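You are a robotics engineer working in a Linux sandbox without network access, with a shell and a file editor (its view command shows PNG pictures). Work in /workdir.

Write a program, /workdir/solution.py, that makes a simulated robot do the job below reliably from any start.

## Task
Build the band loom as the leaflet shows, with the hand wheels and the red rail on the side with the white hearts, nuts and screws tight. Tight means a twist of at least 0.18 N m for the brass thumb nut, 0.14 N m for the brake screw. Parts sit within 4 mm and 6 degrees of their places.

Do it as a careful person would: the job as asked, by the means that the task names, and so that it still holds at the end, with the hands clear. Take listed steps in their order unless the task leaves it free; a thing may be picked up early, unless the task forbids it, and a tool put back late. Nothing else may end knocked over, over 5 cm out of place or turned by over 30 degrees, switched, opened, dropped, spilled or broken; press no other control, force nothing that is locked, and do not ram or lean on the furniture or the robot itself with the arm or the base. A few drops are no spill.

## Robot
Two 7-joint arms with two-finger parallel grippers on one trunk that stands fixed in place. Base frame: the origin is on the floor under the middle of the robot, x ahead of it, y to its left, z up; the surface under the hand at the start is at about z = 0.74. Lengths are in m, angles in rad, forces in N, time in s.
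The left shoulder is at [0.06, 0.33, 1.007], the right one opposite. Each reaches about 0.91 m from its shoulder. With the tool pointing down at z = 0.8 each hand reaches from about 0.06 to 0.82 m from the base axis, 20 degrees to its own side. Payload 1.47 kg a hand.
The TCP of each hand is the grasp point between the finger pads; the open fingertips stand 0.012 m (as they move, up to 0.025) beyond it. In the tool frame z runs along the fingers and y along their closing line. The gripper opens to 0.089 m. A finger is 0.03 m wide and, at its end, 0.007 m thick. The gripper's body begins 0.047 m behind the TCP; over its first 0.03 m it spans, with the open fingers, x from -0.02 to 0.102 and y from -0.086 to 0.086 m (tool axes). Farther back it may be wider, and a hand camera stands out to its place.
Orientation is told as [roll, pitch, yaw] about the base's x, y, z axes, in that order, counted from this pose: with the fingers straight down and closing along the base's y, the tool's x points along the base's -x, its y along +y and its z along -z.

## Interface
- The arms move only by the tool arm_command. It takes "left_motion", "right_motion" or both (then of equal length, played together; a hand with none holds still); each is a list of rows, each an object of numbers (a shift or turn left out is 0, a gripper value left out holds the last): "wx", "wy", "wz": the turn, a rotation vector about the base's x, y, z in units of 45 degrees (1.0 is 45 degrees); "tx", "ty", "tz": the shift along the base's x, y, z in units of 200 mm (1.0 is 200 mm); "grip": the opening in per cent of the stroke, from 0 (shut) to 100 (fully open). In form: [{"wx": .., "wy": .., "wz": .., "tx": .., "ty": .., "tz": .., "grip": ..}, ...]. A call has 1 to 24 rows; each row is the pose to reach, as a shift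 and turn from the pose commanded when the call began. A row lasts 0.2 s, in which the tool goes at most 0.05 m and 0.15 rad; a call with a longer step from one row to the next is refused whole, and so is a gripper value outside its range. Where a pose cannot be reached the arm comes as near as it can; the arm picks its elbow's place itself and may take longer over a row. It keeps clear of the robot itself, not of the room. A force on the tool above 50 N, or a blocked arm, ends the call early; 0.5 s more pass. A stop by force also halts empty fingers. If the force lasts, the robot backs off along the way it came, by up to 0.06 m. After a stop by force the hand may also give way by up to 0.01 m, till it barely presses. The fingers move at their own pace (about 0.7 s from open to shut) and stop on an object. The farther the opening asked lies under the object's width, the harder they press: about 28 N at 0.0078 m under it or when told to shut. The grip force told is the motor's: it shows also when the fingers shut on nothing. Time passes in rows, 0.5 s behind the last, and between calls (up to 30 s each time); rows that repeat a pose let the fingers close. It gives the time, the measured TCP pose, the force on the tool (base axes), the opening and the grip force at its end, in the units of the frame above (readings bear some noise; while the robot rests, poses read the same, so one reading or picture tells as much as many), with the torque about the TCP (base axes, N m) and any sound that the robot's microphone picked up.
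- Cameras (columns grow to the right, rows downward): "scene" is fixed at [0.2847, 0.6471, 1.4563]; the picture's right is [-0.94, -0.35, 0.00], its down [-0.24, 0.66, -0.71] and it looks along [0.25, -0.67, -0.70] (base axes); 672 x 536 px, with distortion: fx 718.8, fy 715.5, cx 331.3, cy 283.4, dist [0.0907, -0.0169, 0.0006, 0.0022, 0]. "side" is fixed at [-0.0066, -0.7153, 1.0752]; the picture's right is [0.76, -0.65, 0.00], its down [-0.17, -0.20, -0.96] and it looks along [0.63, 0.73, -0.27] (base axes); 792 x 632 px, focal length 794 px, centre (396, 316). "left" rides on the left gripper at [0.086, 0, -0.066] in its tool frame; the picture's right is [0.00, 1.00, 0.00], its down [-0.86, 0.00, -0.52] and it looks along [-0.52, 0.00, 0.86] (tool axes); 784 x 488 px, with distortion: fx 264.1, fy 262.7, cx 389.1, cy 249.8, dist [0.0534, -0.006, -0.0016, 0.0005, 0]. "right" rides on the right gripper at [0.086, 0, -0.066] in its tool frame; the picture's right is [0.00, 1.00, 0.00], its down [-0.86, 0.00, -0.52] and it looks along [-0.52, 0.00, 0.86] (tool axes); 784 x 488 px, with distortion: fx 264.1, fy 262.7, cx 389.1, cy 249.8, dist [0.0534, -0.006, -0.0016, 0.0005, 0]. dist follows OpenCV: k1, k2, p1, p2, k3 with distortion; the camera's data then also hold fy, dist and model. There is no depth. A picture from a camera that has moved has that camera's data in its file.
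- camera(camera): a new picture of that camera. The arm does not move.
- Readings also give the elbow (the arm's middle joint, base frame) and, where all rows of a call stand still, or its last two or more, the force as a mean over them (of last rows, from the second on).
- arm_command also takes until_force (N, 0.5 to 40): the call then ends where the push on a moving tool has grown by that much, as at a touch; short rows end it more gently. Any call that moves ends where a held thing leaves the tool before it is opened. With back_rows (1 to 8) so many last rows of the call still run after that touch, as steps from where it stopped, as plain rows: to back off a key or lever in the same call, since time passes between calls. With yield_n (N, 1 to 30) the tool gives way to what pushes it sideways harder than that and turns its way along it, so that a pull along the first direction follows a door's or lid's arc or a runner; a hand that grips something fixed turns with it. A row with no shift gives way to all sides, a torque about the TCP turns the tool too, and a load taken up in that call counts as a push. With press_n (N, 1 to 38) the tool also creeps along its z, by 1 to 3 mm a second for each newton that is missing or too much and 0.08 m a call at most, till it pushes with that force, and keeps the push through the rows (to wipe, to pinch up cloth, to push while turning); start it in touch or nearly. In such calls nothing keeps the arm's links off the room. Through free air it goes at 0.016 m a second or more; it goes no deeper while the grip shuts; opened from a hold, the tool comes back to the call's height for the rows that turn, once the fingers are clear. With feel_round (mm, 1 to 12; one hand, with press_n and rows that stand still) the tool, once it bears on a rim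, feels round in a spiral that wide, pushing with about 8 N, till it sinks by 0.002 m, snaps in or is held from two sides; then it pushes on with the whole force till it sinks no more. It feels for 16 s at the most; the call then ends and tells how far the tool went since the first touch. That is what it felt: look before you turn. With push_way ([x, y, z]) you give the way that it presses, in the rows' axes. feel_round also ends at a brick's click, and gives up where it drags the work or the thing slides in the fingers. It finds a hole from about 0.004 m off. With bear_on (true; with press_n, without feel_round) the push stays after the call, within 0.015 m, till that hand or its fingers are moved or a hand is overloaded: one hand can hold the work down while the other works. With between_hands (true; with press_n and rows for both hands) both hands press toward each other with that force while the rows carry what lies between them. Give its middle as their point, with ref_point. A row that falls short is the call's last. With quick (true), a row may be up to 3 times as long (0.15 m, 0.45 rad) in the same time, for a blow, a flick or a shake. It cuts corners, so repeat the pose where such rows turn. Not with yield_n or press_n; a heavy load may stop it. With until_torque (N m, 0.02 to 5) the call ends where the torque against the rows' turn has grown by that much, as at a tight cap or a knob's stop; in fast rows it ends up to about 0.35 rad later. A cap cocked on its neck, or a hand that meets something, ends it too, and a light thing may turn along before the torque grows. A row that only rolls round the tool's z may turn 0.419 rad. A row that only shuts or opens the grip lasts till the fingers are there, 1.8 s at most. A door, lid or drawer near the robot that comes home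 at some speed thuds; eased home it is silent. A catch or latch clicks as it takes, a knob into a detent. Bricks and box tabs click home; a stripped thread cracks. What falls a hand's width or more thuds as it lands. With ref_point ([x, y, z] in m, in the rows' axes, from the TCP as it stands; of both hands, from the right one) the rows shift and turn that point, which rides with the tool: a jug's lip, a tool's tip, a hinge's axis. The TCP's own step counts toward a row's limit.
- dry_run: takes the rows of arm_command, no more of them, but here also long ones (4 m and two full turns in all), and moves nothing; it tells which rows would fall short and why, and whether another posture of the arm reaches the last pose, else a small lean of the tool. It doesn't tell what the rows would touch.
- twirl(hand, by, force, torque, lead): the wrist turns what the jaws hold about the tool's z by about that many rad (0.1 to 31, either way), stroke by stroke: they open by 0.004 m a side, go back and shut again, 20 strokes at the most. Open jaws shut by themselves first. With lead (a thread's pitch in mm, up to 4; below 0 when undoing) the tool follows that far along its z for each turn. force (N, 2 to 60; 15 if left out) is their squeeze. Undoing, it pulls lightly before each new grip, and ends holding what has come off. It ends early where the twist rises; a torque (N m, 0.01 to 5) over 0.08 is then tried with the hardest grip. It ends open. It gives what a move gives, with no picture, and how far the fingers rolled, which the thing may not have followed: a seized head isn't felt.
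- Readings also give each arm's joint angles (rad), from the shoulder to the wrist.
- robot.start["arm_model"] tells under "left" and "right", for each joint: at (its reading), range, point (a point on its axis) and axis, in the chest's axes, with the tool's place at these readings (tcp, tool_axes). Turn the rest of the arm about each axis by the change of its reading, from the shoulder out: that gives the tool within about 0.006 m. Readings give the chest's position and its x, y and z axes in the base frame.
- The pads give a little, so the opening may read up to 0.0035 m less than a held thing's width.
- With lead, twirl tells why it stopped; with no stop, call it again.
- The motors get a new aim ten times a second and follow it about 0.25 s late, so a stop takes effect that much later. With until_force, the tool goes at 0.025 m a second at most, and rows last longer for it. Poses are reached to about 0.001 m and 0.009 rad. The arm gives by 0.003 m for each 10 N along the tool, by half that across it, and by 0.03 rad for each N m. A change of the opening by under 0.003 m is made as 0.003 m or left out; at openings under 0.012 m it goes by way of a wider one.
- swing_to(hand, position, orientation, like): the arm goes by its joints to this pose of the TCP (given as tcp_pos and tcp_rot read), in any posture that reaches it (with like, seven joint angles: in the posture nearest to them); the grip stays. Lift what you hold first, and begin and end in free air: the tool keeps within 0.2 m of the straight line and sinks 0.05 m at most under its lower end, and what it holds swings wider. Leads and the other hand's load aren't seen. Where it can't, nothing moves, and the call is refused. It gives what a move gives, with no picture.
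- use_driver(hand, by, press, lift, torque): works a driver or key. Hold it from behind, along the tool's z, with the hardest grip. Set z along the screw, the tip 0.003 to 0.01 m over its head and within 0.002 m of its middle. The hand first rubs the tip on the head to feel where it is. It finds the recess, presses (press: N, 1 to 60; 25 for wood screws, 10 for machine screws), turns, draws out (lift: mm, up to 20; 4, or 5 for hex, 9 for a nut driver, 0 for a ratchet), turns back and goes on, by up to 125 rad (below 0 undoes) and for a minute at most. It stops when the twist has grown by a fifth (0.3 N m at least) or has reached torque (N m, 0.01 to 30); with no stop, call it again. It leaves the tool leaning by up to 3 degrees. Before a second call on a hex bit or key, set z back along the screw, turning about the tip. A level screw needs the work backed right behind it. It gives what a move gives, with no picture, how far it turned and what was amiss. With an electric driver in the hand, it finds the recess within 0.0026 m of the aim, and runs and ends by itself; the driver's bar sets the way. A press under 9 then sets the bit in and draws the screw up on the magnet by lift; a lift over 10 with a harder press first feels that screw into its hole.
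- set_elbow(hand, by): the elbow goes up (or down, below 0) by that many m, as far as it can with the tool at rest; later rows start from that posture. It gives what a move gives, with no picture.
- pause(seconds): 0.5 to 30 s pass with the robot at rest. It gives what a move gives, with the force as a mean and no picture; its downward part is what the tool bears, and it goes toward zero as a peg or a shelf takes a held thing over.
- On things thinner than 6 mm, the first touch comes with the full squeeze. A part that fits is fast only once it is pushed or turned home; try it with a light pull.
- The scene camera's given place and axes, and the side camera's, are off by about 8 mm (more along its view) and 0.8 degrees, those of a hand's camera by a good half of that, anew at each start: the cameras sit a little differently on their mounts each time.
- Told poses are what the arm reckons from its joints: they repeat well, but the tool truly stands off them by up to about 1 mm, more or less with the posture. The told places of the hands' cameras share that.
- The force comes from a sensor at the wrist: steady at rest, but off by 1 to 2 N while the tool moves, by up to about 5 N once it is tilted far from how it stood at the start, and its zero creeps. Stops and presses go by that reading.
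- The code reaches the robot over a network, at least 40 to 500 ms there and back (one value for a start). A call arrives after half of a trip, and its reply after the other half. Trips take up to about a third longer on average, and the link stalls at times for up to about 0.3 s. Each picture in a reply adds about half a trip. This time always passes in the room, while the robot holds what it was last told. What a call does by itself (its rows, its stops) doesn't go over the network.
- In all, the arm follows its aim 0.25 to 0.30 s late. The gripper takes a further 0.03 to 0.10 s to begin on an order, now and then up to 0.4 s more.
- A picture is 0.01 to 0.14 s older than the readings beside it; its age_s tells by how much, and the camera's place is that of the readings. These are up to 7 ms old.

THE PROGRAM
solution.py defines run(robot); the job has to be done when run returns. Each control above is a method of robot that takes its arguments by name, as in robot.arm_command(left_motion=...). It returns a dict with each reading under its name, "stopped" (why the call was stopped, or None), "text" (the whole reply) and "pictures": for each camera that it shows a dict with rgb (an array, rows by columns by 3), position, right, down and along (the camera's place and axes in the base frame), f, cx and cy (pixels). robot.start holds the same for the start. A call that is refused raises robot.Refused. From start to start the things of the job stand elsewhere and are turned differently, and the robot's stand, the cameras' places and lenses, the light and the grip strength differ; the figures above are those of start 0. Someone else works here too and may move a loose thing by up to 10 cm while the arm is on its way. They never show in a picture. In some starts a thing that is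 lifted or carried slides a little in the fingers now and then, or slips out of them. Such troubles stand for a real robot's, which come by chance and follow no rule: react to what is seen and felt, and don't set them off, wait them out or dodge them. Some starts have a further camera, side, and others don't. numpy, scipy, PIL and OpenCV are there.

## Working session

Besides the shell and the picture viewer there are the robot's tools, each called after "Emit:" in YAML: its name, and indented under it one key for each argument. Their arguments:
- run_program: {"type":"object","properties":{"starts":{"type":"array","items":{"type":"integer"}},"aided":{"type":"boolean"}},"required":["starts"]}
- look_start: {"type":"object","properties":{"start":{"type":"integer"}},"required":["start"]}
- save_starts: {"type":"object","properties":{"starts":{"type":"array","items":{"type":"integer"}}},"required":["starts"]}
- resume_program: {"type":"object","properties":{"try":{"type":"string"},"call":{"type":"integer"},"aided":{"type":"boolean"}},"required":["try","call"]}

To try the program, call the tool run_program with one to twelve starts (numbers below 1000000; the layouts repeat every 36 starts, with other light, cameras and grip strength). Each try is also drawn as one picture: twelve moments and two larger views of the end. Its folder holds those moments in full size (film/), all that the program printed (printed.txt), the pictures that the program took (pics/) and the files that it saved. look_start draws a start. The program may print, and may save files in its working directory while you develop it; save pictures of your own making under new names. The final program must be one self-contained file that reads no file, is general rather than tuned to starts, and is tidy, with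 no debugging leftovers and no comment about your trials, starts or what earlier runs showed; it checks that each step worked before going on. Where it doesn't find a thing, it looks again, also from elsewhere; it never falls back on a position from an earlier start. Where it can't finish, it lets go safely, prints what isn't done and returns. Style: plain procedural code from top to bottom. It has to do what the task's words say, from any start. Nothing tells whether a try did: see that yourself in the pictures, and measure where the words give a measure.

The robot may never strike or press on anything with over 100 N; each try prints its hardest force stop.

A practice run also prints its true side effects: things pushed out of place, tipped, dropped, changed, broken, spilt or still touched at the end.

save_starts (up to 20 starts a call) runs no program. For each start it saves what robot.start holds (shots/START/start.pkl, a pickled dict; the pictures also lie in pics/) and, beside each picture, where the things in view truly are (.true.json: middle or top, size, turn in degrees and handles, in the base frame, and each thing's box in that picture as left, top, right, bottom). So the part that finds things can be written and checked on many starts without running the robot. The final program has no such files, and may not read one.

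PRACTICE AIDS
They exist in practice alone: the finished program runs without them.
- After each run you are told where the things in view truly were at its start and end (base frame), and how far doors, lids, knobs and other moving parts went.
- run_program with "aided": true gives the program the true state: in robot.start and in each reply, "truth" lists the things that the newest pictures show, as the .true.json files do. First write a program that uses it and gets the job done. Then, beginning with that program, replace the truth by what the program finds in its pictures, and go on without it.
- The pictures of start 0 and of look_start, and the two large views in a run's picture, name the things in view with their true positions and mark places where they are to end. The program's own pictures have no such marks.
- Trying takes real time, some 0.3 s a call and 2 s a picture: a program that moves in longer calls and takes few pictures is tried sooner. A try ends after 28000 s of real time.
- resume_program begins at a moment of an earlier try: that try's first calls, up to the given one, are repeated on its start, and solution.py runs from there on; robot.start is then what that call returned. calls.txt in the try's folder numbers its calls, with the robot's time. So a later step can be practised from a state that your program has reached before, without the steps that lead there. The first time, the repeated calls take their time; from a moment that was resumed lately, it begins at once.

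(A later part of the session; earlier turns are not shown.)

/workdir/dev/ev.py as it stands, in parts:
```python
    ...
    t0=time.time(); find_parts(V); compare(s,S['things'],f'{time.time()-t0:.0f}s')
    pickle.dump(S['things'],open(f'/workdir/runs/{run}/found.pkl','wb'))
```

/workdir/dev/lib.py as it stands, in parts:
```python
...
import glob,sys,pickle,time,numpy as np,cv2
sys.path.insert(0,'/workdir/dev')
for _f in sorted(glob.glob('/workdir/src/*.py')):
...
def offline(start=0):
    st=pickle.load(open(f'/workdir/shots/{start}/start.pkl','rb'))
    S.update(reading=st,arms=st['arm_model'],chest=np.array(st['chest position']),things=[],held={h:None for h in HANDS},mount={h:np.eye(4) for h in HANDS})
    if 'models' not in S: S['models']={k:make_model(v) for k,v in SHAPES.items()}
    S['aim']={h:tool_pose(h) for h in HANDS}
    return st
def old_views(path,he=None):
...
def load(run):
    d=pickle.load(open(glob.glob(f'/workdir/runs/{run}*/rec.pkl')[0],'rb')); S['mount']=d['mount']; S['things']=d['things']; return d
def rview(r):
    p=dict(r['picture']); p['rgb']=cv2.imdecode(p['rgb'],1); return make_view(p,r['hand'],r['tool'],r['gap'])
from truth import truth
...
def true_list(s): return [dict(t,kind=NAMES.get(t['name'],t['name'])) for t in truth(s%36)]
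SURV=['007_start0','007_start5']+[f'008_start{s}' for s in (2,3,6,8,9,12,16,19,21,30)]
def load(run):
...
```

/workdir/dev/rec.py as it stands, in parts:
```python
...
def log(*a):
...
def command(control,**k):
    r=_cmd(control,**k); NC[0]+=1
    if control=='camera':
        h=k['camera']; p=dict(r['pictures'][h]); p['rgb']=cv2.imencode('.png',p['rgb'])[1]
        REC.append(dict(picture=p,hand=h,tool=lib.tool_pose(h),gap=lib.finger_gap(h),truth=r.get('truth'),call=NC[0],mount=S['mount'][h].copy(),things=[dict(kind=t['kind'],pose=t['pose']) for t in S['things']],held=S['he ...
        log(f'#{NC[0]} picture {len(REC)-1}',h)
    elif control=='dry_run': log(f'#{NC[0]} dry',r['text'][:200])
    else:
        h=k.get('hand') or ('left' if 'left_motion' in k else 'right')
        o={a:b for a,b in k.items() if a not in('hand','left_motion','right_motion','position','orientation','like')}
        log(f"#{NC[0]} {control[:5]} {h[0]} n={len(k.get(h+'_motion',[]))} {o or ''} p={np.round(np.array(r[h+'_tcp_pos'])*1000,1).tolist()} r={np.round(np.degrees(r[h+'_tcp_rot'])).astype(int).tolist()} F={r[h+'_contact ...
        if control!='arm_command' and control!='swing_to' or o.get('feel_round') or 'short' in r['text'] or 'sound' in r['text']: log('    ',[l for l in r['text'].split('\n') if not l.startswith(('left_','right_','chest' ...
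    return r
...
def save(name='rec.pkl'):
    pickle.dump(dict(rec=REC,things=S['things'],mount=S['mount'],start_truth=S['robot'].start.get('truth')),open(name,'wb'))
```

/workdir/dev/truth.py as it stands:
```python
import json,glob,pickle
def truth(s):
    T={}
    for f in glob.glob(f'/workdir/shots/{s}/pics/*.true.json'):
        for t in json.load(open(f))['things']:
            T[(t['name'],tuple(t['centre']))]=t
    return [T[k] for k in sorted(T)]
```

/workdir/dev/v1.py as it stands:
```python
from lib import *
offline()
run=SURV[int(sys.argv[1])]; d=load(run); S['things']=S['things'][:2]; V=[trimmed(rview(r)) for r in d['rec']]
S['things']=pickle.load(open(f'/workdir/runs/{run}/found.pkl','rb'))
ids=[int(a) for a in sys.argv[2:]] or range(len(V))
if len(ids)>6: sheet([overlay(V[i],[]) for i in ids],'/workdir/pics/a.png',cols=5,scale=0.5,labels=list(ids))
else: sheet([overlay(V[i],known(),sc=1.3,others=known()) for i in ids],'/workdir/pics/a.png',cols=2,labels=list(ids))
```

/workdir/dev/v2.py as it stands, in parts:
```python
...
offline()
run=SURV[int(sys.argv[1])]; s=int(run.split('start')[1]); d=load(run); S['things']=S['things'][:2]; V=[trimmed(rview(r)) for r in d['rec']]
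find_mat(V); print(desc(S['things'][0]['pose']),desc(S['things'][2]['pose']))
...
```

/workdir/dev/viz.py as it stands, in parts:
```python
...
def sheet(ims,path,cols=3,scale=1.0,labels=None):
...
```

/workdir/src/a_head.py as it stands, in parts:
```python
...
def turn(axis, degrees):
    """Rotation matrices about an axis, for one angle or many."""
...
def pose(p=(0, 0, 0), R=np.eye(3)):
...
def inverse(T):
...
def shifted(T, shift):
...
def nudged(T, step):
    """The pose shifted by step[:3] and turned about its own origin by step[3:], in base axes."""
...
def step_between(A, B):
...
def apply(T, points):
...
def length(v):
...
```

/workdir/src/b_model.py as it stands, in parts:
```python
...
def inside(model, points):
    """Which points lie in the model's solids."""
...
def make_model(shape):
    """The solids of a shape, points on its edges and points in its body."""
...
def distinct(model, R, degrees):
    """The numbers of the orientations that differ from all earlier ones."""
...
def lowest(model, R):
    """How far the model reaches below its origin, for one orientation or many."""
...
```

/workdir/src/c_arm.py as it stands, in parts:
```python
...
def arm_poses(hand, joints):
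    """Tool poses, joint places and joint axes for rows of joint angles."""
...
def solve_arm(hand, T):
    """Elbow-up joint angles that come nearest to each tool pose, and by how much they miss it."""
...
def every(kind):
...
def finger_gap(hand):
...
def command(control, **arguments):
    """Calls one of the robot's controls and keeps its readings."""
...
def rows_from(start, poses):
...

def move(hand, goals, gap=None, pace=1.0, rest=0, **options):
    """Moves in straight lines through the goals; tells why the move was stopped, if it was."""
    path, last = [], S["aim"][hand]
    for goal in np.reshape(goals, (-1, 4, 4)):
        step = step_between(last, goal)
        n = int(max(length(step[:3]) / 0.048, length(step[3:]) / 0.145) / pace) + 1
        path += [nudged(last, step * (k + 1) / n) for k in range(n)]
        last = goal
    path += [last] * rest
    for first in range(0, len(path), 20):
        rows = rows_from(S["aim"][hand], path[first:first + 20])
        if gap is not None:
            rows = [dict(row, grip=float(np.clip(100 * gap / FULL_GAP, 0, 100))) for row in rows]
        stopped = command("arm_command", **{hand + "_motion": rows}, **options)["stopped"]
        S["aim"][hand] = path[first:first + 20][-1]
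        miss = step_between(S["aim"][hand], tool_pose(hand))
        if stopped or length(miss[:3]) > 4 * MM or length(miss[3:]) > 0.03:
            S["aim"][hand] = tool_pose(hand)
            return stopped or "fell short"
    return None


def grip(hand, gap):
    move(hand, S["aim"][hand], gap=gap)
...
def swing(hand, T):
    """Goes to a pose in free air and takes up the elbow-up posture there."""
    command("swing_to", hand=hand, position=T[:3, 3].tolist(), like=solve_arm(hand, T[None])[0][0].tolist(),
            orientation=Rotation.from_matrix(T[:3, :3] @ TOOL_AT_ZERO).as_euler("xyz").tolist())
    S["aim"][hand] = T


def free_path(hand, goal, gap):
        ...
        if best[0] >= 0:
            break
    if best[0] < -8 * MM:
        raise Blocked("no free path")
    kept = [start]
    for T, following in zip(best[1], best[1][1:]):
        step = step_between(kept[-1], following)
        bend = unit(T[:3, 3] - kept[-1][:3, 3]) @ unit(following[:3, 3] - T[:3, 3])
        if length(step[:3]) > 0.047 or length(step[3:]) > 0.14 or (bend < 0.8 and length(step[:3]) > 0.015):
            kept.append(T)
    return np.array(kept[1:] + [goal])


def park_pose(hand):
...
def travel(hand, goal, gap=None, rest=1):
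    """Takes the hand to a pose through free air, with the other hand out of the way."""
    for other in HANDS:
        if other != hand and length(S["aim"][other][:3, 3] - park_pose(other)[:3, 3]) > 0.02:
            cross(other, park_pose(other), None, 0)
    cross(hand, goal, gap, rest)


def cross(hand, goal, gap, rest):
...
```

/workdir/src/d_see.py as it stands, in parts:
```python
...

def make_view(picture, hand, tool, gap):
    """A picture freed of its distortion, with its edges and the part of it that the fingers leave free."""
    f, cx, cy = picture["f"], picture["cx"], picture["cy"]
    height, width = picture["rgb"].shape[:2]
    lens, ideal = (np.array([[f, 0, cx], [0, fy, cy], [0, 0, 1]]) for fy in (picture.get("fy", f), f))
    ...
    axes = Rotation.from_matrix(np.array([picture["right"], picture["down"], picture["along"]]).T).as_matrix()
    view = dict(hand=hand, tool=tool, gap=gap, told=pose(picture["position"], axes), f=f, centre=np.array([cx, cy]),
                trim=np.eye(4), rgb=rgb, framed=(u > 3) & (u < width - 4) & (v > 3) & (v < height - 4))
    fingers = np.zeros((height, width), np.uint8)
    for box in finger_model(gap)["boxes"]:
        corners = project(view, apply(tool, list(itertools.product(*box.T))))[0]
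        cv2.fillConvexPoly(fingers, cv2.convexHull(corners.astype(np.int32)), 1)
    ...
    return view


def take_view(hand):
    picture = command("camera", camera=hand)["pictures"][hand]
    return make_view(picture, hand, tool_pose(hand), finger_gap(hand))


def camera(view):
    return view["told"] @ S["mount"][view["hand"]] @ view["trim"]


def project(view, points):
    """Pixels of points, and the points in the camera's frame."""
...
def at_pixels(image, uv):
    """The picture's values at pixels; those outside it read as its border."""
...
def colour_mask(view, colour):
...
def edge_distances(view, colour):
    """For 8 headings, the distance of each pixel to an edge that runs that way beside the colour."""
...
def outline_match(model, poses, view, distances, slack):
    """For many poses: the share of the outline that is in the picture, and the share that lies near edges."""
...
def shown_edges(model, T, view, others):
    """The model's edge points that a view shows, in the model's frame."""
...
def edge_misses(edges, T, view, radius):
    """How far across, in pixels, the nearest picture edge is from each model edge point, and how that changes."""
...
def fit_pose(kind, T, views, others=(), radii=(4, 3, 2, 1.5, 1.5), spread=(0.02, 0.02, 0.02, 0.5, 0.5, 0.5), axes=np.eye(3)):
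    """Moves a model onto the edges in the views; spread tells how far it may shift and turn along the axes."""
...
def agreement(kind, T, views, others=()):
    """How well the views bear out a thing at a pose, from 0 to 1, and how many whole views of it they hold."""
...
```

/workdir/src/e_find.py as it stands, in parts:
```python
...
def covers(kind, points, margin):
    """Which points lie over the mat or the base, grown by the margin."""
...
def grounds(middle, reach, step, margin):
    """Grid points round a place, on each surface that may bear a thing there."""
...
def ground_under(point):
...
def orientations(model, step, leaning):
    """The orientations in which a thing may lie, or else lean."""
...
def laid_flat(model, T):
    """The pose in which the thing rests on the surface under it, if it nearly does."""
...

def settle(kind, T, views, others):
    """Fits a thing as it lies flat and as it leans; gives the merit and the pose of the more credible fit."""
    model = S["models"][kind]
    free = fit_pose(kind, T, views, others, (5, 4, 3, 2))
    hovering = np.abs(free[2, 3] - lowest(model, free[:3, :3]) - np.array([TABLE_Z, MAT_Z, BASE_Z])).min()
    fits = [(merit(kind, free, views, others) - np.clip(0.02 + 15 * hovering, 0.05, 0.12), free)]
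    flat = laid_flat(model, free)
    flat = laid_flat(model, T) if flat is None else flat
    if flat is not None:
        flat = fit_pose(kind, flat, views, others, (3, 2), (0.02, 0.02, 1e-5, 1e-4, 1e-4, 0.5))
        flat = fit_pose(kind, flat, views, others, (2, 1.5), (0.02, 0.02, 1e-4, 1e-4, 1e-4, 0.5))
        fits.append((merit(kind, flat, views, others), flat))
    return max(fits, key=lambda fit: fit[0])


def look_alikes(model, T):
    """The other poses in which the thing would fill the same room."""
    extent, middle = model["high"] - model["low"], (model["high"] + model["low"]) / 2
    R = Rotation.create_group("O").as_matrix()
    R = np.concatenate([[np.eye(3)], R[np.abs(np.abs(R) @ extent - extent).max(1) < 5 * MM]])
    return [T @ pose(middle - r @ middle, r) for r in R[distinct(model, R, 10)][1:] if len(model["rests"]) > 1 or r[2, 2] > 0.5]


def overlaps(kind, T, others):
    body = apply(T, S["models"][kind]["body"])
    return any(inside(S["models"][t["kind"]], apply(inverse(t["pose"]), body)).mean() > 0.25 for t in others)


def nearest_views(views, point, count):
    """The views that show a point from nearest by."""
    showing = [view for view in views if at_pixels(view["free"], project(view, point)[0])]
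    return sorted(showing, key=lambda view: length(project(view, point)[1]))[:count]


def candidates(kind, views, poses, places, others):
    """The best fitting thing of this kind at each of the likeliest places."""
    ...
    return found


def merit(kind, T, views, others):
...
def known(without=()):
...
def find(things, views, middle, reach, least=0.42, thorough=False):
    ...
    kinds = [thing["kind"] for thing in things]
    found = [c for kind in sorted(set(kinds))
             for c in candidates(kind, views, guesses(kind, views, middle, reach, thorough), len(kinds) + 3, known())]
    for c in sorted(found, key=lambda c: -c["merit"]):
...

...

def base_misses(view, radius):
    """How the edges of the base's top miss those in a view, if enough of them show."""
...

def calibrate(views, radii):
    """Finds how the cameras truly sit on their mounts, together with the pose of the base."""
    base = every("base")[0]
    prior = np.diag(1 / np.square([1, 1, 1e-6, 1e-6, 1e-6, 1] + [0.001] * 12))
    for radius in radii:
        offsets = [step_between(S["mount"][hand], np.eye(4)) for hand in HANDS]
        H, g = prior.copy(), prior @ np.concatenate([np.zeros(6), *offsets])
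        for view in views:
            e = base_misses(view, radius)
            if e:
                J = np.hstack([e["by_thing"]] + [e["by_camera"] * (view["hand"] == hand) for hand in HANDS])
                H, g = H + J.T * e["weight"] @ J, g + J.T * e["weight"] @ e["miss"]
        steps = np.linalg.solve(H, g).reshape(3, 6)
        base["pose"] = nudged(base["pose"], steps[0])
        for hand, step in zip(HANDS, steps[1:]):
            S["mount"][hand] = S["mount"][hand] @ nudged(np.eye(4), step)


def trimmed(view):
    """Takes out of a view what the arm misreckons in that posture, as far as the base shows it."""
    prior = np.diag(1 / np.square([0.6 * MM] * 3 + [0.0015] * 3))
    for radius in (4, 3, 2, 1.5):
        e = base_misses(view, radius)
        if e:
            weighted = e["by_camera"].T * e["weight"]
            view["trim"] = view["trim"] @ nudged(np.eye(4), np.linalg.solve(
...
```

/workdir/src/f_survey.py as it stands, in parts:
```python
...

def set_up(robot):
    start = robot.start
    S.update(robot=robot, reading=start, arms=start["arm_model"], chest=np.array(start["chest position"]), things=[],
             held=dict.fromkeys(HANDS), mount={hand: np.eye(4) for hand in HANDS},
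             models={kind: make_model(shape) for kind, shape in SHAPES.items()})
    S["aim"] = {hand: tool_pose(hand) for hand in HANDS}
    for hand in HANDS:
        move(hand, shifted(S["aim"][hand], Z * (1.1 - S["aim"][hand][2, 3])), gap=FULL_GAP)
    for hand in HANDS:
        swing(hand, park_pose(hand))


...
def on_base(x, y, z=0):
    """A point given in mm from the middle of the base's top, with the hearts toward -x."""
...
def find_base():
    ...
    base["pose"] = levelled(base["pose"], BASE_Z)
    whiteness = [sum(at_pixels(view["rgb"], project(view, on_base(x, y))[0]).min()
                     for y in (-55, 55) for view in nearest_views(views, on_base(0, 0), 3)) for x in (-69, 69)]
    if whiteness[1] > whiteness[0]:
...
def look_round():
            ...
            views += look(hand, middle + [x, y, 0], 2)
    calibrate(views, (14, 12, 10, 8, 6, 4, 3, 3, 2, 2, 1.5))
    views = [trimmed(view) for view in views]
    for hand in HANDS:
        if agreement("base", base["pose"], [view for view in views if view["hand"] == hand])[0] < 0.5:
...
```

```bash
cd /workdir && cat > dev/ed.py <<'EOF'
def sub(f,a,b,n=1):
    f=f if f.startswith('/') else '/workdir/'+f
    s=open(f).read(); assert s.count(a)>=1,(f,a); open(f,'w').write(s.replace(a,b) if n==0 else s.replace(a,b,n))
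def put(f,name,text):
    """replace a whole top-level function"""
    import re
    f='/workdir/'+f; s=open(f).read(); m=re.search(r'^def '+name+r'\(.*?(?=^def |^# ---|\Z)',s,re.S|re.M); assert m,name
    end=m.end()==len(s)
    open(f,'w').write((s[:m.start()]+(text.strip('\n')+('\n' if end else '\n\n\n') if text else '')+s[m.end():]).rstrip('\n')+'\n')
EOF
python3 - <<'EOF'
import sys; sys.path.insert(0,'/workdir/dev')
from ed import *
# arm: measured poses with the joint offsets taken out
put('src/c_arm.py','tool_pose','''
def joint_state(hand):
    """The told tool pose, and how it shifts and turns with each joint."""
    reading = S["reading"]
    T = pose(reading[hand + "_tcp_pos"], Rotation.from_euler("xyz", reading[hand + "_tcp_rot"]).as_matrix() @ TOOL_AT_ZERO)
    _, places, axes = arm_poses(hand, np.array([reading[hand + "_joint angles"]]))
    return T, np.c_[np.cross(axes[0], T[:3, 3] - places[0]), axes[0]].T


def tool_pose(hand):
    told, levers = joint_state(hand)
    return nudged(told, levers @ S["zero"][hand])
''')
put('src/c_arm.py','move','''
def move(hand, goals, gap=None, pace=1.0, rest=0, **options):
    """Moves in straight lines through the goals; tells why the move was stopped, if it was."""
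    path, last = [], tool_pose(hand)
    for goal in np.reshape(goals, (-1, 4, 4)):
        step = step_between(last, goal)
        n = int(max(length(step[:3]) / 0.046, length(step[3:]) / 0.14) / pace) + 1
        path += [nudged(last, step * (k + 1) / n) for k in range(n)]
        last = goal
    path += [last] * rest
    for first in range(0, len(path), 20):
        start, some = tool_pose(hand), path[first:first + 20]
        if first:
            some.insert(0, path[first - 1])
        rows = rows_from(start, some)
        if gap is not None:
            rows = [dict(row, grip=float(np.clip(100 * gap / FULL_GAP, 0, 100))) for row in rows]
        stopped = command("arm_command", **{hand + "_motion": rows}, **options)["stopped"]
        miss = step_between(some[-1], tool_pose(hand))
        if stopped or length(miss[:3]) > 6 * MM or length(miss[3:]) > 0.04:
            return stopped or "fell short"
    return None
''')
sub('src/c_arm.py','''    S["aim"][hand] = T
''','')
sub('src/c_arm.py','S["aim"][hand]','tool_pose(hand)',0)
sub('src/c_arm.py','S["aim"][other]','tool_pose(other)',0)
sub('src/c_arm.py','length(step[:3]) > 0.047 or length(step[3:]) > 0.14 or','length(step[:3]) > 0.045 or length(step[3:]) > 0.135 or')
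put('src/f_survey.py','set_up','''
def set_up(robot):
    start = robot.start
    S.update(robot=robot, reading=start, arms=start["arm_model"], chest=np.array(start["chest position"]), things=[],
             held=dict.fromkeys(HANDS), mount=dict.fromkeys(HANDS, np.eye(4)), zero=dict.fromkeys(HANDS, np.zeros(7)),
             models={kind: make_model(shape) for kind, shape in SHAPES.items()})
    for hand in HANDS:
        move(hand, shifted(tool_pose(hand), Z * (1.1 - tool_pose(hand)[2, 3])), gap=FULL_GAP)
    for hand in HANDS:
        swing(hand, park_pose(hand))
''')
sub('src/d_see.py','def make_view(picture, hand, tool, gap):','def make_view(picture, hand, tool, levers, gap):')
sub('src/d_see.py','''    view = dict(hand=hand, tool=tool, gap=gap, told=pose(picture["position"], axes), f=f, centre=np.array([cx, cy]),
                trim=np.eye(4), rgb=rgb, framed=(u > 3) & (u < width - 4) & (v > 3) & (v < height - 4))
''','''    view = dict(hand=hand, told=tool, levers=levers, on_tool=inverse(tool) @ pose(picture["position"], axes), gap=gap, f=f,
                centre=np.array([cx, cy]), rgb=rgb, framed=(u > 3) & (u < width - 4) & (v > 3) & (v < height - 4))
    place_view(view)
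''')
sub('src/d_see.py','apply(tool, list(','apply(view["tool"], list(')
sub('src/d_see.py','make_view(picture, hand, tool_pose(hand), finger_gap(hand))','make_view(picture, hand, *joint_state(hand), finger_gap(hand))')
put('src/d_see.py','camera','''
def place_view(view):
    """Sets where the tool and its camera truly stood, by the calibration."""
    view["tool"] = nudged(view["told"], view["levers"] @ S["zero"][view["hand"]])
    view["camera"] = view["tool"] @ view["on_tool"] @ S["mount"][view["hand"]]
''')
for f in ('src/d_see.py','src/e_find.py'):
    s=open(f).read(); open(f,'w').write(s.replace('camera(view)','view["camera"]'))
put('src/e_find.py','base_misses','')
put('src/e_find.py','trimmed','')
put('src/e_find.py','calibrate','''
def calibrate(views, radii):
    """Finds how the cameras sit on their mounts and how far the joints read off, together with the base's pose."""
    base = every("base")[0]
    prior = np.diag(1 / np.square([1, 1, 1e-6, 1e-6, 1e-6, 1] + 2 * ([0.0015] * 6 + [0.0003] * 7)))
    for radius in radii:
        offsets = [np.r_[step_between(S["mount"][hand], np.eye(4)), -S["zero"][hand]] for hand in HANDS]
        H, g = prior.copy(), prior @ np.concatenate([np.zeros(6), *offsets])
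        for view in views:
            edges = shown_edges(S["models"]["base"], base["pose"], view, known([base]))
            edges = edges[np.abs(edges[:, 2]) < 1e-4]
            if len(edges) > 30:
                e = edge_misses(edges, base["pose"], view, radius)
                shift, spin = view["levers"][:3].T, view["levers"][3:].T
                by_joints = -e["by_thing"] @ np.c_[shift + np.cross(spin, base["pose"][:3, 3] - view["tool"][:3, 3]), spin].T
                J = np.hstack([e["by_thing"]] + [np.c_[e["by_camera"], by_joints] * (view["hand"] == hand) for hand in HANDS])
                H, g = H + J.T * e["weight"] @ J, g + J.T * e["weight"] @ e["miss"]
        steps = np.linalg.solve(H, g)
        base["pose"] = nudged(base["pose"], steps[:6])
        for hand, step in zip(HANDS, steps[6:].reshape(2, 13)):
            S["mount"][hand] = S["mount"][hand] @ nudged(np.eye(4), step[:6])
            S["zero"][hand] = S["zero"][hand] + step[6:]
        for view in views:
            place_view(view)
''')
sub('src/f_survey.py','''    views = [trimmed(view) for view in views]
''','')
sub('src/f_survey.py','(14, 12, 10, 8, 6, 4, 3, 3, 2, 2, 1.5)','(14, 12, 10, 8, 6, 5, 4, 4, 3, 3, 2, 2, 1.5)')
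sub('dev/lib.py',"mount={h:np.eye(4) for h in HANDS})","mount={h:np.eye(4) for h in HANDS},zero={h:np.zeros(7) for h in HANDS})")
sub('dev/lib.py',"    S['aim']={h:tool_pose(h) for h in HANDS}\n","")
sub('dev/lib.py',"return make_view(p,r['hand'],r['tool'],r['gap'])","return make_view(p,r['hand'],r['tool'],r['levers'],r['gap'])")
sub('dev/lib.py',"S['mount']=d['mount']; S['things']=d['things']; return d","S['mount']=d['mount']; S['zero']=d['zero']; S['things']=d['things']; return d",0)
sub('dev/rec.py',"tool=lib.tool_pose(h),","tool=lib.joint_state(h)[0],levers=lib.joint_state(h)[1],")
sub('dev/rec.py',"mount=S['mount'],start","mount=S['mount'],zero=S['zero'],start")
sub('dev/ev.py','trimmed(rview(r))','rview(r)');sub('dev/v1.py','trimmed(rview(r))','rview(r)');sub('dev/v2.py','trimmed(rview(r))','rview(r)')
EOF
cd dev; cat > t9.py <<'EOF'
from lib import *
import re
from scipy.optimize import least_squares
offline()
for run in SURV:
    d=pickle.load(open(f'/workdir/runs/{run}/rec.pkl','rb')); s=int(run.split('start')[1]); offline(s); S['things']=d['things'][:2]
    L=open(f'/workdir/runs/{run}/log.txt').read().split('\n')
    for i,r in enumerate(d['rec']):
        h=r['hand']; k=[n for n,l in enumerate(L) if f'picture {i} ' in l][0]
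        q3=[eval(re.search(r'q3,5,7=(\[.*?\])',l).group(1)) for l in L[:k] if 'q3,5,7' in l and f' {h[0]} n=' in l][-1]
        q=least_squares(lambda q:np.r_[step_between(arm_poses(h,q[None])[0][0],r['tool']),.02*(q[[2,4]]-q3[:2])],solve_arm(h,r['tool'][None])[0][0]).x
        _,pl,ax=arm_poses(h,q[None]); r['levers']=np.c_[np.cross(ax[0],r['tool'][:3,3]-pl[0]),ax[0]].T
    V=[rview(r) for r in d['rec']]
    w=[t for t in true_list(s) if t['kind']=='warp beam'][0]; B=pose([w['centre'][0]-.002,w['centre'][1]+.225,.77])
    S['things'][0]['pose']=nudged(B,[.004,-.003,0,0,0,.008])
    calibrate(V,(14,12,10,8,6,5,4,4,3,3,2,2,1.5)); st=step_between(B,S['things'][0]['pose'])
    l=S['things'][1]; l['pose']=fit_pose('leaflet',l['pose'],V,known([l]),(8,6,4,3))
    print(s,(st[:2]*1000).round(1),np.degrees(st[5]).round(2),[int(100*agreement('base',S['things'][0]['pose'],[v])[0]) for v in V],round(agreement('leaflet',l['pose'],V)[0],2))
    d['mount']=S['mount']; d['zero']=S['zero']; d['things']=S['things']; pickle.dump(d,open(f'/workdir/runs/{run}/rec.pkl','wb'))
EOF
OMP_NUM_THREADS=1 python3 t9.py
```

```text
0 [ 0.6 -0.8] -0.12 [73, 82, 82, 81, 81, 80, 79, 80, 94, 73, 91, 77, 87, 83, 78, 92, 85, 87, 85] 0.57
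5 [-0.5 -0.6] -0.01 [87, 84, 84, 88, 85, 82, 79, 85, 89, 84, 93, 81, 89, 86, 85, 64, 76, 50, 83] 0.91
2 [-0.6  0.1] 0.03 [86, 87, 88, 88, 85, 78, 84, 85, 82, 76, 85, 84, 85, 85, 84, 84, 84, 81, 90] 0.64
3 [-0.3 -0.6] -0.0 [78, 81, 82, 83, 81, 78, 80, 82, 83, 75, 90, 81, 80, 67, 51, 77, 33, 77, 80] 0.49
6 [-0.6  0.2] 0.03 [85, 69, 77, 85, 82, 81, 69, 81, 75, 63, 74, 82, 81, 82, 71, 89, 78, 78, 82] 0.69
8 [-0.  -0.6] -0.12 [80, 86, 86, 85, 87, 83, 85, 87, 83, 87, 86, 82, 85, 80, 79, 87, 86, 84, 86] 0.62
9 [ 0.7 -0.3] 0.03 [78, 85, 85, 85, 76, 80, 66, 89, 82, 76, 91, 87, 86, 85, 88, 85, 74, 81, 85] 0.57
12 [ 0.3 -0.3] 0.03 [84, 88, 86, 85, 85, 85, 81, 89, 88, 81, 87, 82, 79, 80, 81, 75, 83, 75, 83] 0.78
16 [-0.6 -0. ] -0.0 [86, 84, 86, 86, 80, 84, 83, 70, 84, 85, 89, 84, 84, 82, 73, 76, 65, 68, 84] 0.72
19 [ 0.9 -0.1] -0.06 [82, 83, 84, 85, 83, 79, 78, 87, 81, 87, 85, 84, 87, 84, 87, 85, 92, 80, 82] 0.57
21 [-0.  -0.5] -0.01 [87, 83, 82, 84, 83, 84, 76, 90, 79, 78, 80, 86, 87, 84, 86, 84, 85, 83, 89] 0.86
30 [-0.1 -0.5] 0.05 [83, 79, 82, 84, 78, 85, 81, 87, 77, 76, 84, 86, 83, 84, 83, 80, 64, 79, 87] 0.86
```

```bash
cd /workdir && python3 - <<'EOF'
import sys; sys.path.insert(0,'/workdir/dev')
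from ed import *
put('src/e_find.py','guesses','''
def search_step(model):
    return np.clip(model["size"] / 14, 2.5 * MM, 8 * MM)


def match(model, poses, views, distances, slack, least=-1):
    """How well the outline at each pose lies on edges in the views; poses that fall under the least are given up."""
    tally, alive = np.zeros((len(poses), 2)), np.ones(len(poses), bool)
    for view, distance in zip(views, distances):
        framed = np.flatnonzero(alive)
        framed = framed[at_pixels(view["framed"], project(view, poses[framed, :3, 3])[0])]
        for first in range(0, len(framed), 4000):
            some = framed[first:first + 4000]
            tally[some] += np.transpose(outline_match(model, poses[some], view, distance, slack))
        alive &= tally[:, 1] > least * tally[:, 0] - 0.1
    return alive * tally[:, 1] / (tally[:, 0] + 0.6)


def guesses(model, views, distances, middle, reach, thorough):
    """Poses on a grid round a place at which the model may be, the likeliest first."""
    step = search_step(model)
    thickness = np.sort(model["high"] - model["low"])[1]
    likely = [(d.min(0), cv2.dilate(colour_mask(view, model["colour"]).astype(np.uint8), np.ones((7, 7))) > 0)
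              for view, d in zip(views, distances)]
    ground = grounds(middle, reach, step, min(model["size"] / 3, 0.03))
    choices = [(ground, orientations(model, step, False))]
    if thorough:
        choices.append((ground, orientations(model, step, True)))
    elif model["size"] < 0.05:
        brink = covers("mat", ground, 0.02) & ~covers("mat", ground, -0.01)
        choices.append((ground[brink], orientations(model, step, True)))
    poses = []
    for points, R in choices:
        heights = np.round(lowest(model, R), 3)
        for height in np.unique(heights):
            seeds, votes = points + height * Z, np.zeros((2, len(points)))
            for view, (near, coloured) in zip(views, likely):
                uv, local = project(view, seeds)
                free = at_pixels(view["free"], uv)
                votes += [free, free & at_pixels(coloured, uv)
                          & (at_pixels(near, uv) * local[:, 2] / view["f"] < thickness / 2 + step)]
            seeds = seeds[(votes[1] >= min(len(views), 2)) & (votes[1] >= 0.5 * votes[0])]
            poses.append(pose(seeds[:, None], R[heights == height]).reshape(-1, 4, 4).astype(np.float32))
    poses = np.concatenate(poses)
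    scores = match(model, poses, views, distances, step, 0.35)
    return poses[np.argsort(-scores)[:min(np.count_nonzero(scores), 20000)]].astype(float)


def polished(model, poses, views, distances):
    """The best matching pose round each of these rough ones, and its match."""
    random = np.random.default_rng(0)
    for reach in search_step(model) * np.array([0.9, 0.45, 0.25]):
        steps = random.uniform(-reach, reach, (90, 4)) * (np.arange(90) > 0)[:, None]
        tries = pose(poses[:, None, :3, 3] + steps[:, :3] * [1, 1, 0.3],
                     turn(Z, np.degrees(steps[:, 3] / model["radius"])) @ poses[:, None, :3, :3])
        scores = match(model, tries.reshape(-1, 4, 4), views, distances, reach / 2).reshape(len(poses), -1)
        poses = tries[np.arange(len(poses)), scores.argmax(1)]
    return poses, scores.max(1)
''')
put('src/e_find.py','settle','''
def settle(kind, T, views, others):
    """Fits a thing as it lies flat and as it leans; gives the merit and the pose of the more credible fit."""
    model, fits = S["models"][kind], []
    free = fit_pose(kind, T, views, others, (3, 3, 2, 1.5))
    flat = laid_flat(model, T)
    flat = laid_flat(model, free) if flat is None else pose(T[:3, 3], flat[:3, :3])
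    if flat is not None:
        flat = fit_pose(kind, flat, views, others, (3, 2, 1.5, 1.5), (0.02, 0.02, 3e-4, 1e-4, 1e-4, 0.5))
        fits.append((merit(kind, flat, views, others) - hovering(model, flat), flat))
    fits.append((merit(kind, free, views, others) - hovering(model, free) - 0.05, free))
    return max(fits, key=lambda fit: fit[0])


def hovering(model, T):
    """What speaks against a pose that touches no surface or sinks into one."""
    below = [level for level in (TABLE_Z, MAT_Z, BASE_Z) if level <= ground_under(T[:3, 3]) + 0.009]
    height = T[2, 3] - lowest(model, T[:3, :3]) - np.array(below)
    return np.clip(20 * (np.maximum(height - 2 * MM, -height - 1 * MM)), 0, 0.12).min()
''')
put('src/e_find.py','overlaps','''
def overlaps(kind, T, others):
    body = apply(T, S["models"][kind]["body"])
    return any(inside(S["models"][t["kind"]], apply(inverse(t["pose"]), body)).mean() > 0.25
               for t in others if t["kind"] != "mat")
''')
put('src/e_find.py','nearest_views','''
def nearest_views(views, point, count):
    """The numbers of the views that show a point from nearest by."""
    showing = [k for k, view in enumerate(views) if at_pixels(view["free"], project(view, point)[0])]
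    return sorted(showing, key=lambda k: length(project(views[k], point)[1]))[:count]
''')
sub('src/f_survey.py','''at_pixels(view["rgb"], project(view, on_base(x, y))[0]).min()
                     for y in (-55, 55) for view in nearest_views''','''at_pixels(views[k]["rgb"], project(views[k], on_base(x, y))[0]).min()
                     for y in (-55, 55) for k in nearest_views''')
put('src/e_find.py','candidates','''
def candidates(kind, views, middle, reach, thorough, count):
    """The best fitting thing of this kind at each of the likeliest places."""
    model, others, places, found = S["models"][kind], known(), [], []
    distances = [edge_distances(view, model["colour"]) for view in views]
    poses = guesses(model, views, distances, middle, reach, thorough)
    while len(poses) and len(places) < 3 * count:
        here = length(poses[:, :3, 3] - poses[0, :3, 3]) < min(0.4 * model["size"], 0.03)
        tries, poses = poses[here][:300], poses[~here]
        if not overlaps(kind, tries[0], others):
            near = nearest_views(views, tries[0, :3, 3], 7)
            shown = [views[k] for k in near], [distances[k] for k in near]
            places.append((*polished(model, tries[distinct(model, tries[:, :3, :3], 25)[:6]], *shown), shown))
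    for tries, scores, shown in sorted(places, key=lambda place: -place[1].max()):
        tries = tries[np.argsort(-scores)[:2]]
        if len(found) == count or overlaps(kind, tries[0], [c for c in found if c["merit"] > 0.55]):
            continue
        fits = [settle(kind, T, shown[0], others) for T in tries]
        score, T = max(fits, key=lambda fit: fit[0])
        if score > 0.3 and look_alikes(model, T):
            tries = polished(model, np.array(look_alikes(model, T)), *shown)[0]
            score, T = max(fits + [settle(kind, T, shown[0], others) for T in tries], key=lambda fit: fit[0])
        found.append(dict(kind=kind, pose=T, merit=score, views=shown[0]))
    return found
''')
sub('src/e_find.py','''    found = [c for kind in sorted(set(kinds))
             for c in candidates(kind, views, guesses(kind, views, middle, reach, thorough), len(kinds) + 3, known())]''',
'''    found = [c for kind in sorted(set(kinds)) for c in candidates(kind, views, middle, reach, thorough, len(kinds) + 2)]''')
sub('src/e_find.py','''    return [T @ pose(middle - r @ middle, r) for r in R[distinct(model, R, 10)][1:] if len(model["rests"]) > 1 or r[2, 2] > 0.5]''',
'''    poses = [T @ pose(middle - r @ middle, r) for r in R[distinct(model, R, 10)][1:]]
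    return [other for other in poses if (laid_flat(model, other) is None) == (laid_flat(model, T) is None)]''')
sub('dev/ev.py',"pickle.dump(S['things'],","pickle.dump([{k:v for k,v in t.items() if k!='views'} for t in S['things']],")
EOF
cd dev; cat > evall.sh <<'EOF'
cd /workdir/dev; export OMP_NUM_THREADS=1; (python3 ev.py 0 1 2 3 4 5 > /tmp/e1.txt 2>&1 & python3 ev.py 6 7 8 9 10 11 > /tmp/e2.txt 2>&1; wait); cat /tmp/e1.txt /tmp/e2.txt
EOF
bash evall.sh
```

```text
0 46s warp67 clot60 crad62 scre74 hedd68 hedd62 red 74 blue76 notc59 groo65 nut54 wash74 scre57 
     MISSING cradle 
     screw2 [335.3, -389.2, 759.8] yaw 88.7 tilt 90.0 m0.57
5 49s warp69 clot60 crad56 scre80 hedd70 hedd68 red 82 blue81 notc55 groo65 nut49 wash77 scre57 
     screw2 [486.5, -241.9, 760.3] yaw 108.0 tilt 90.0 m0.67
2 47s warp69 clot63 crad67 scre78 hedd66 hedd50 red 83 blue82 notc68 groo69 nut63 wash78 scre58 
     MISSING cradle 
     heddle d2.6 tilt 0/0 dy4 m0.50 at [0.46, -0.305, 0.796] 
     MISSING washer 
     screw2 [237.1, -200.7, 759.7] yaw -49.6 tilt 90.0 m0.62
3 52s warp63 clot50 crad55 scre56 hedd55 hedd57 red 75 blue73 notc58 groo62 nut57 wash64 scre47 
     MISSING cradle 
     screw2 [540.0, -319.1, 759.5] yaw -80.2 tilt 90.0 m0.51
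6 46s warp66 clot62 crad59 scre81 hedd63 hedd65 red 81 blue67 notc57 groo67 nut61 wash69 scre50 
     MISSING cradle 
     MISSING nut 
     screw2 [589.9, -255.2, 760.0] yaw 15.9 tilt 90.0 m0.55
8 53s warp72 clot64 crad65 scre75 hedd64 hedd68 red 80 blue80 notc62 groo66 nut43 wash62 scre54 
     MISSING nut 
     screw2 [392.1, -402.8, 760.2] yaw 169.9 tilt 90.0 m0.54
9 47s warp70 clot57 scre71 hedd68 hedd64 red 82 blue80 notc71 groo64 nut64 wash81 scre53 
     MISSING cradle 
     MISSING cradle 
     screw2 [371.3, -332.1, 759.9] yaw 60.5 tilt 90.0 m0.60
12 54s warp67 clot58 crad60 scre78 hedd56 red 76 blue77 notc64 groo79 nut62 wash83 scre60 
     MISSING cradle 
     MISSING heddle stand 
     notched post d424.4 tilt 90/0 dy9 m0.64 at [0.694, 0.052, 0.774] 
     MISSING grooved post 
     MISSING nut 
     screw2 [336.8, -247.7, 760.2] yaw 23.4 tilt 90.0 m0.64
16 54s warp62 clot57 crad59 scre76 hedd48 hedd61 red 77 blue65 notc64 groo73 nut53 wash78 scre60 
     MISSING cradle 
     heddle stand [  18. -385.  -14.] [627.2, -454.9, 755.9] yaw 90.1 tilt 0.0 
     screw2 [455.9, -433.9, 760.1] yaw 54.4 tilt 90.0 m0.64
19 49s warp72 clot63 crad64 scre78 hedd69 hedd67 red 77 blue77 notc60 groo75 nut52 scre54 
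     nut d642.4 tilt 90/0 dy0 m0.52 at [0.371, 0.273, 0.755] 
     MISSING washer 
     MISSING washer 
     screw2 [581.3, -212.0, 759.9] yaw 89.1 tilt 90.0 m0.57
21 48s warp70 clot58 crad61 scre69 hedd70 hedd63 red 84 blue77 notc59 groo74 nut66 wash76 scre57 
     MISSING cradle 
     screw2 [283.9, -240.9, 760.0] yaw -42.0 tilt 90.0 m0.57 
     MISSING screw
30 48s warp68 clot56 crad61 scre79 hedd71 hedd54 red 84 blue69 notc67 groo73 nut58 wash79 scre49 
     MISSING cradle 
     screw2 [295.7, -258.3, 760.0] yaw 87.7 tilt 90.0 m0.58
```

```bash
cd /workdir/dev; cat > v3.py <<'EOF'
from lib import *
offline()
ims=[];labs=[]
for a in sys.argv[1:]:
    k,kind=a.split(':'); run=SURV[int(k)]; s=int(run.split('start')[1]); d=load(run); V=[rview(r) for r in d['rec']]
    S['things']=pickle.load(open(f'/workdir/runs/{run}/found.pkl','rb'))
    for t in true_list(s):
        if t['kind']==kind and not any(length(q['pose'][:3,3]-t['centre'])<.004 for q in every(kind)):
            near=nearest_views(V,np.array(t['centre']),8); print(s,kind,t['centre'],t['tilt'],(apply(inverse(S['things'][0]['pose']),t['centre'])*1000).round(),near)
            for n in range(8):
                if n>=len(near): ims.append(np.zeros((240,120,3))); labs.append(''); continue
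                v=V[near[n]]; uv,l=project(v,t['centre']); r=int(S['models'][kind]['size']*.9*v['f']/l[2])
                c=cv2.getRectSubPix(v['rgb'],(2*r,2*r),tuple(map(float,uv))); m=cv2.getRectSubPix((colour_mask(v,S['models'][kind]['colour'])*120+(v['edges']>=0)*130).astype(np.uint8),(2*r,2*r),tuple(map(float,np.round(uv)+.5)))
                ims.append(np.vstack([cv2.resize(c,(120,120),interpolation=cv2.INTER_CUBIC),np.dstack([cv2.resize(m,(120,120),interpolation=0)]*3)])); labs.append(f'{s}/{near[n]}')
sheet(ims,'/workdir/pics/a.png',cols=16,labels=labs)
EOF
python3 v3.py 2:washer 4:nut 5:nut 7:nut "7:grooved post" 9:washer 9:nut 10:screw
```

```text
2 washer [0.378, 0.444, 0.752] 0 [-31. 364. -18.] [7, 9, 8, 10, 4, 3, 2, 5]
6 nut [0.252, 0.409, 0.75] 39 [-207.  279.  -20.] [7, 8, 14, 4, 10, 13, 5, 0]
8 nut [0.611, 0.416, 0.748] 13 [ 50. 437. -22.] [8, 10, 2, 6, 13, 1, 17, 16]
12 nut [0.459, 0.469, 0.753] 90 [-51. 439. -17.] [8, 4, 2, 6, 13, 1]
12 grooved post [0.713, 0.281, 0.772] 63 [203. 251.   2.] [10, 9, 8, 12, 13, 3, 14, 1]
19 washer [0.549, 0.558, 0.75] 37 [-12. 428. -20.] [8, 10, 4, 14, 13, 2, 1, 15]
19 washer [0.603, 0.529, 0.752] 0 [ 42. 399. -18.] [8, 10, 14, 13, 2, 1, 15]
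19 nut [0.675, 0.566, 0.748] 13 [114. 436. -22.] [10, 8, 14, 3, 13, 2, 15]
21 screw [0.363, -0.335, 0.767] 8 [ -97. -364.   -3.] [15, 16, 17, 18, 11, 5, 0]
```

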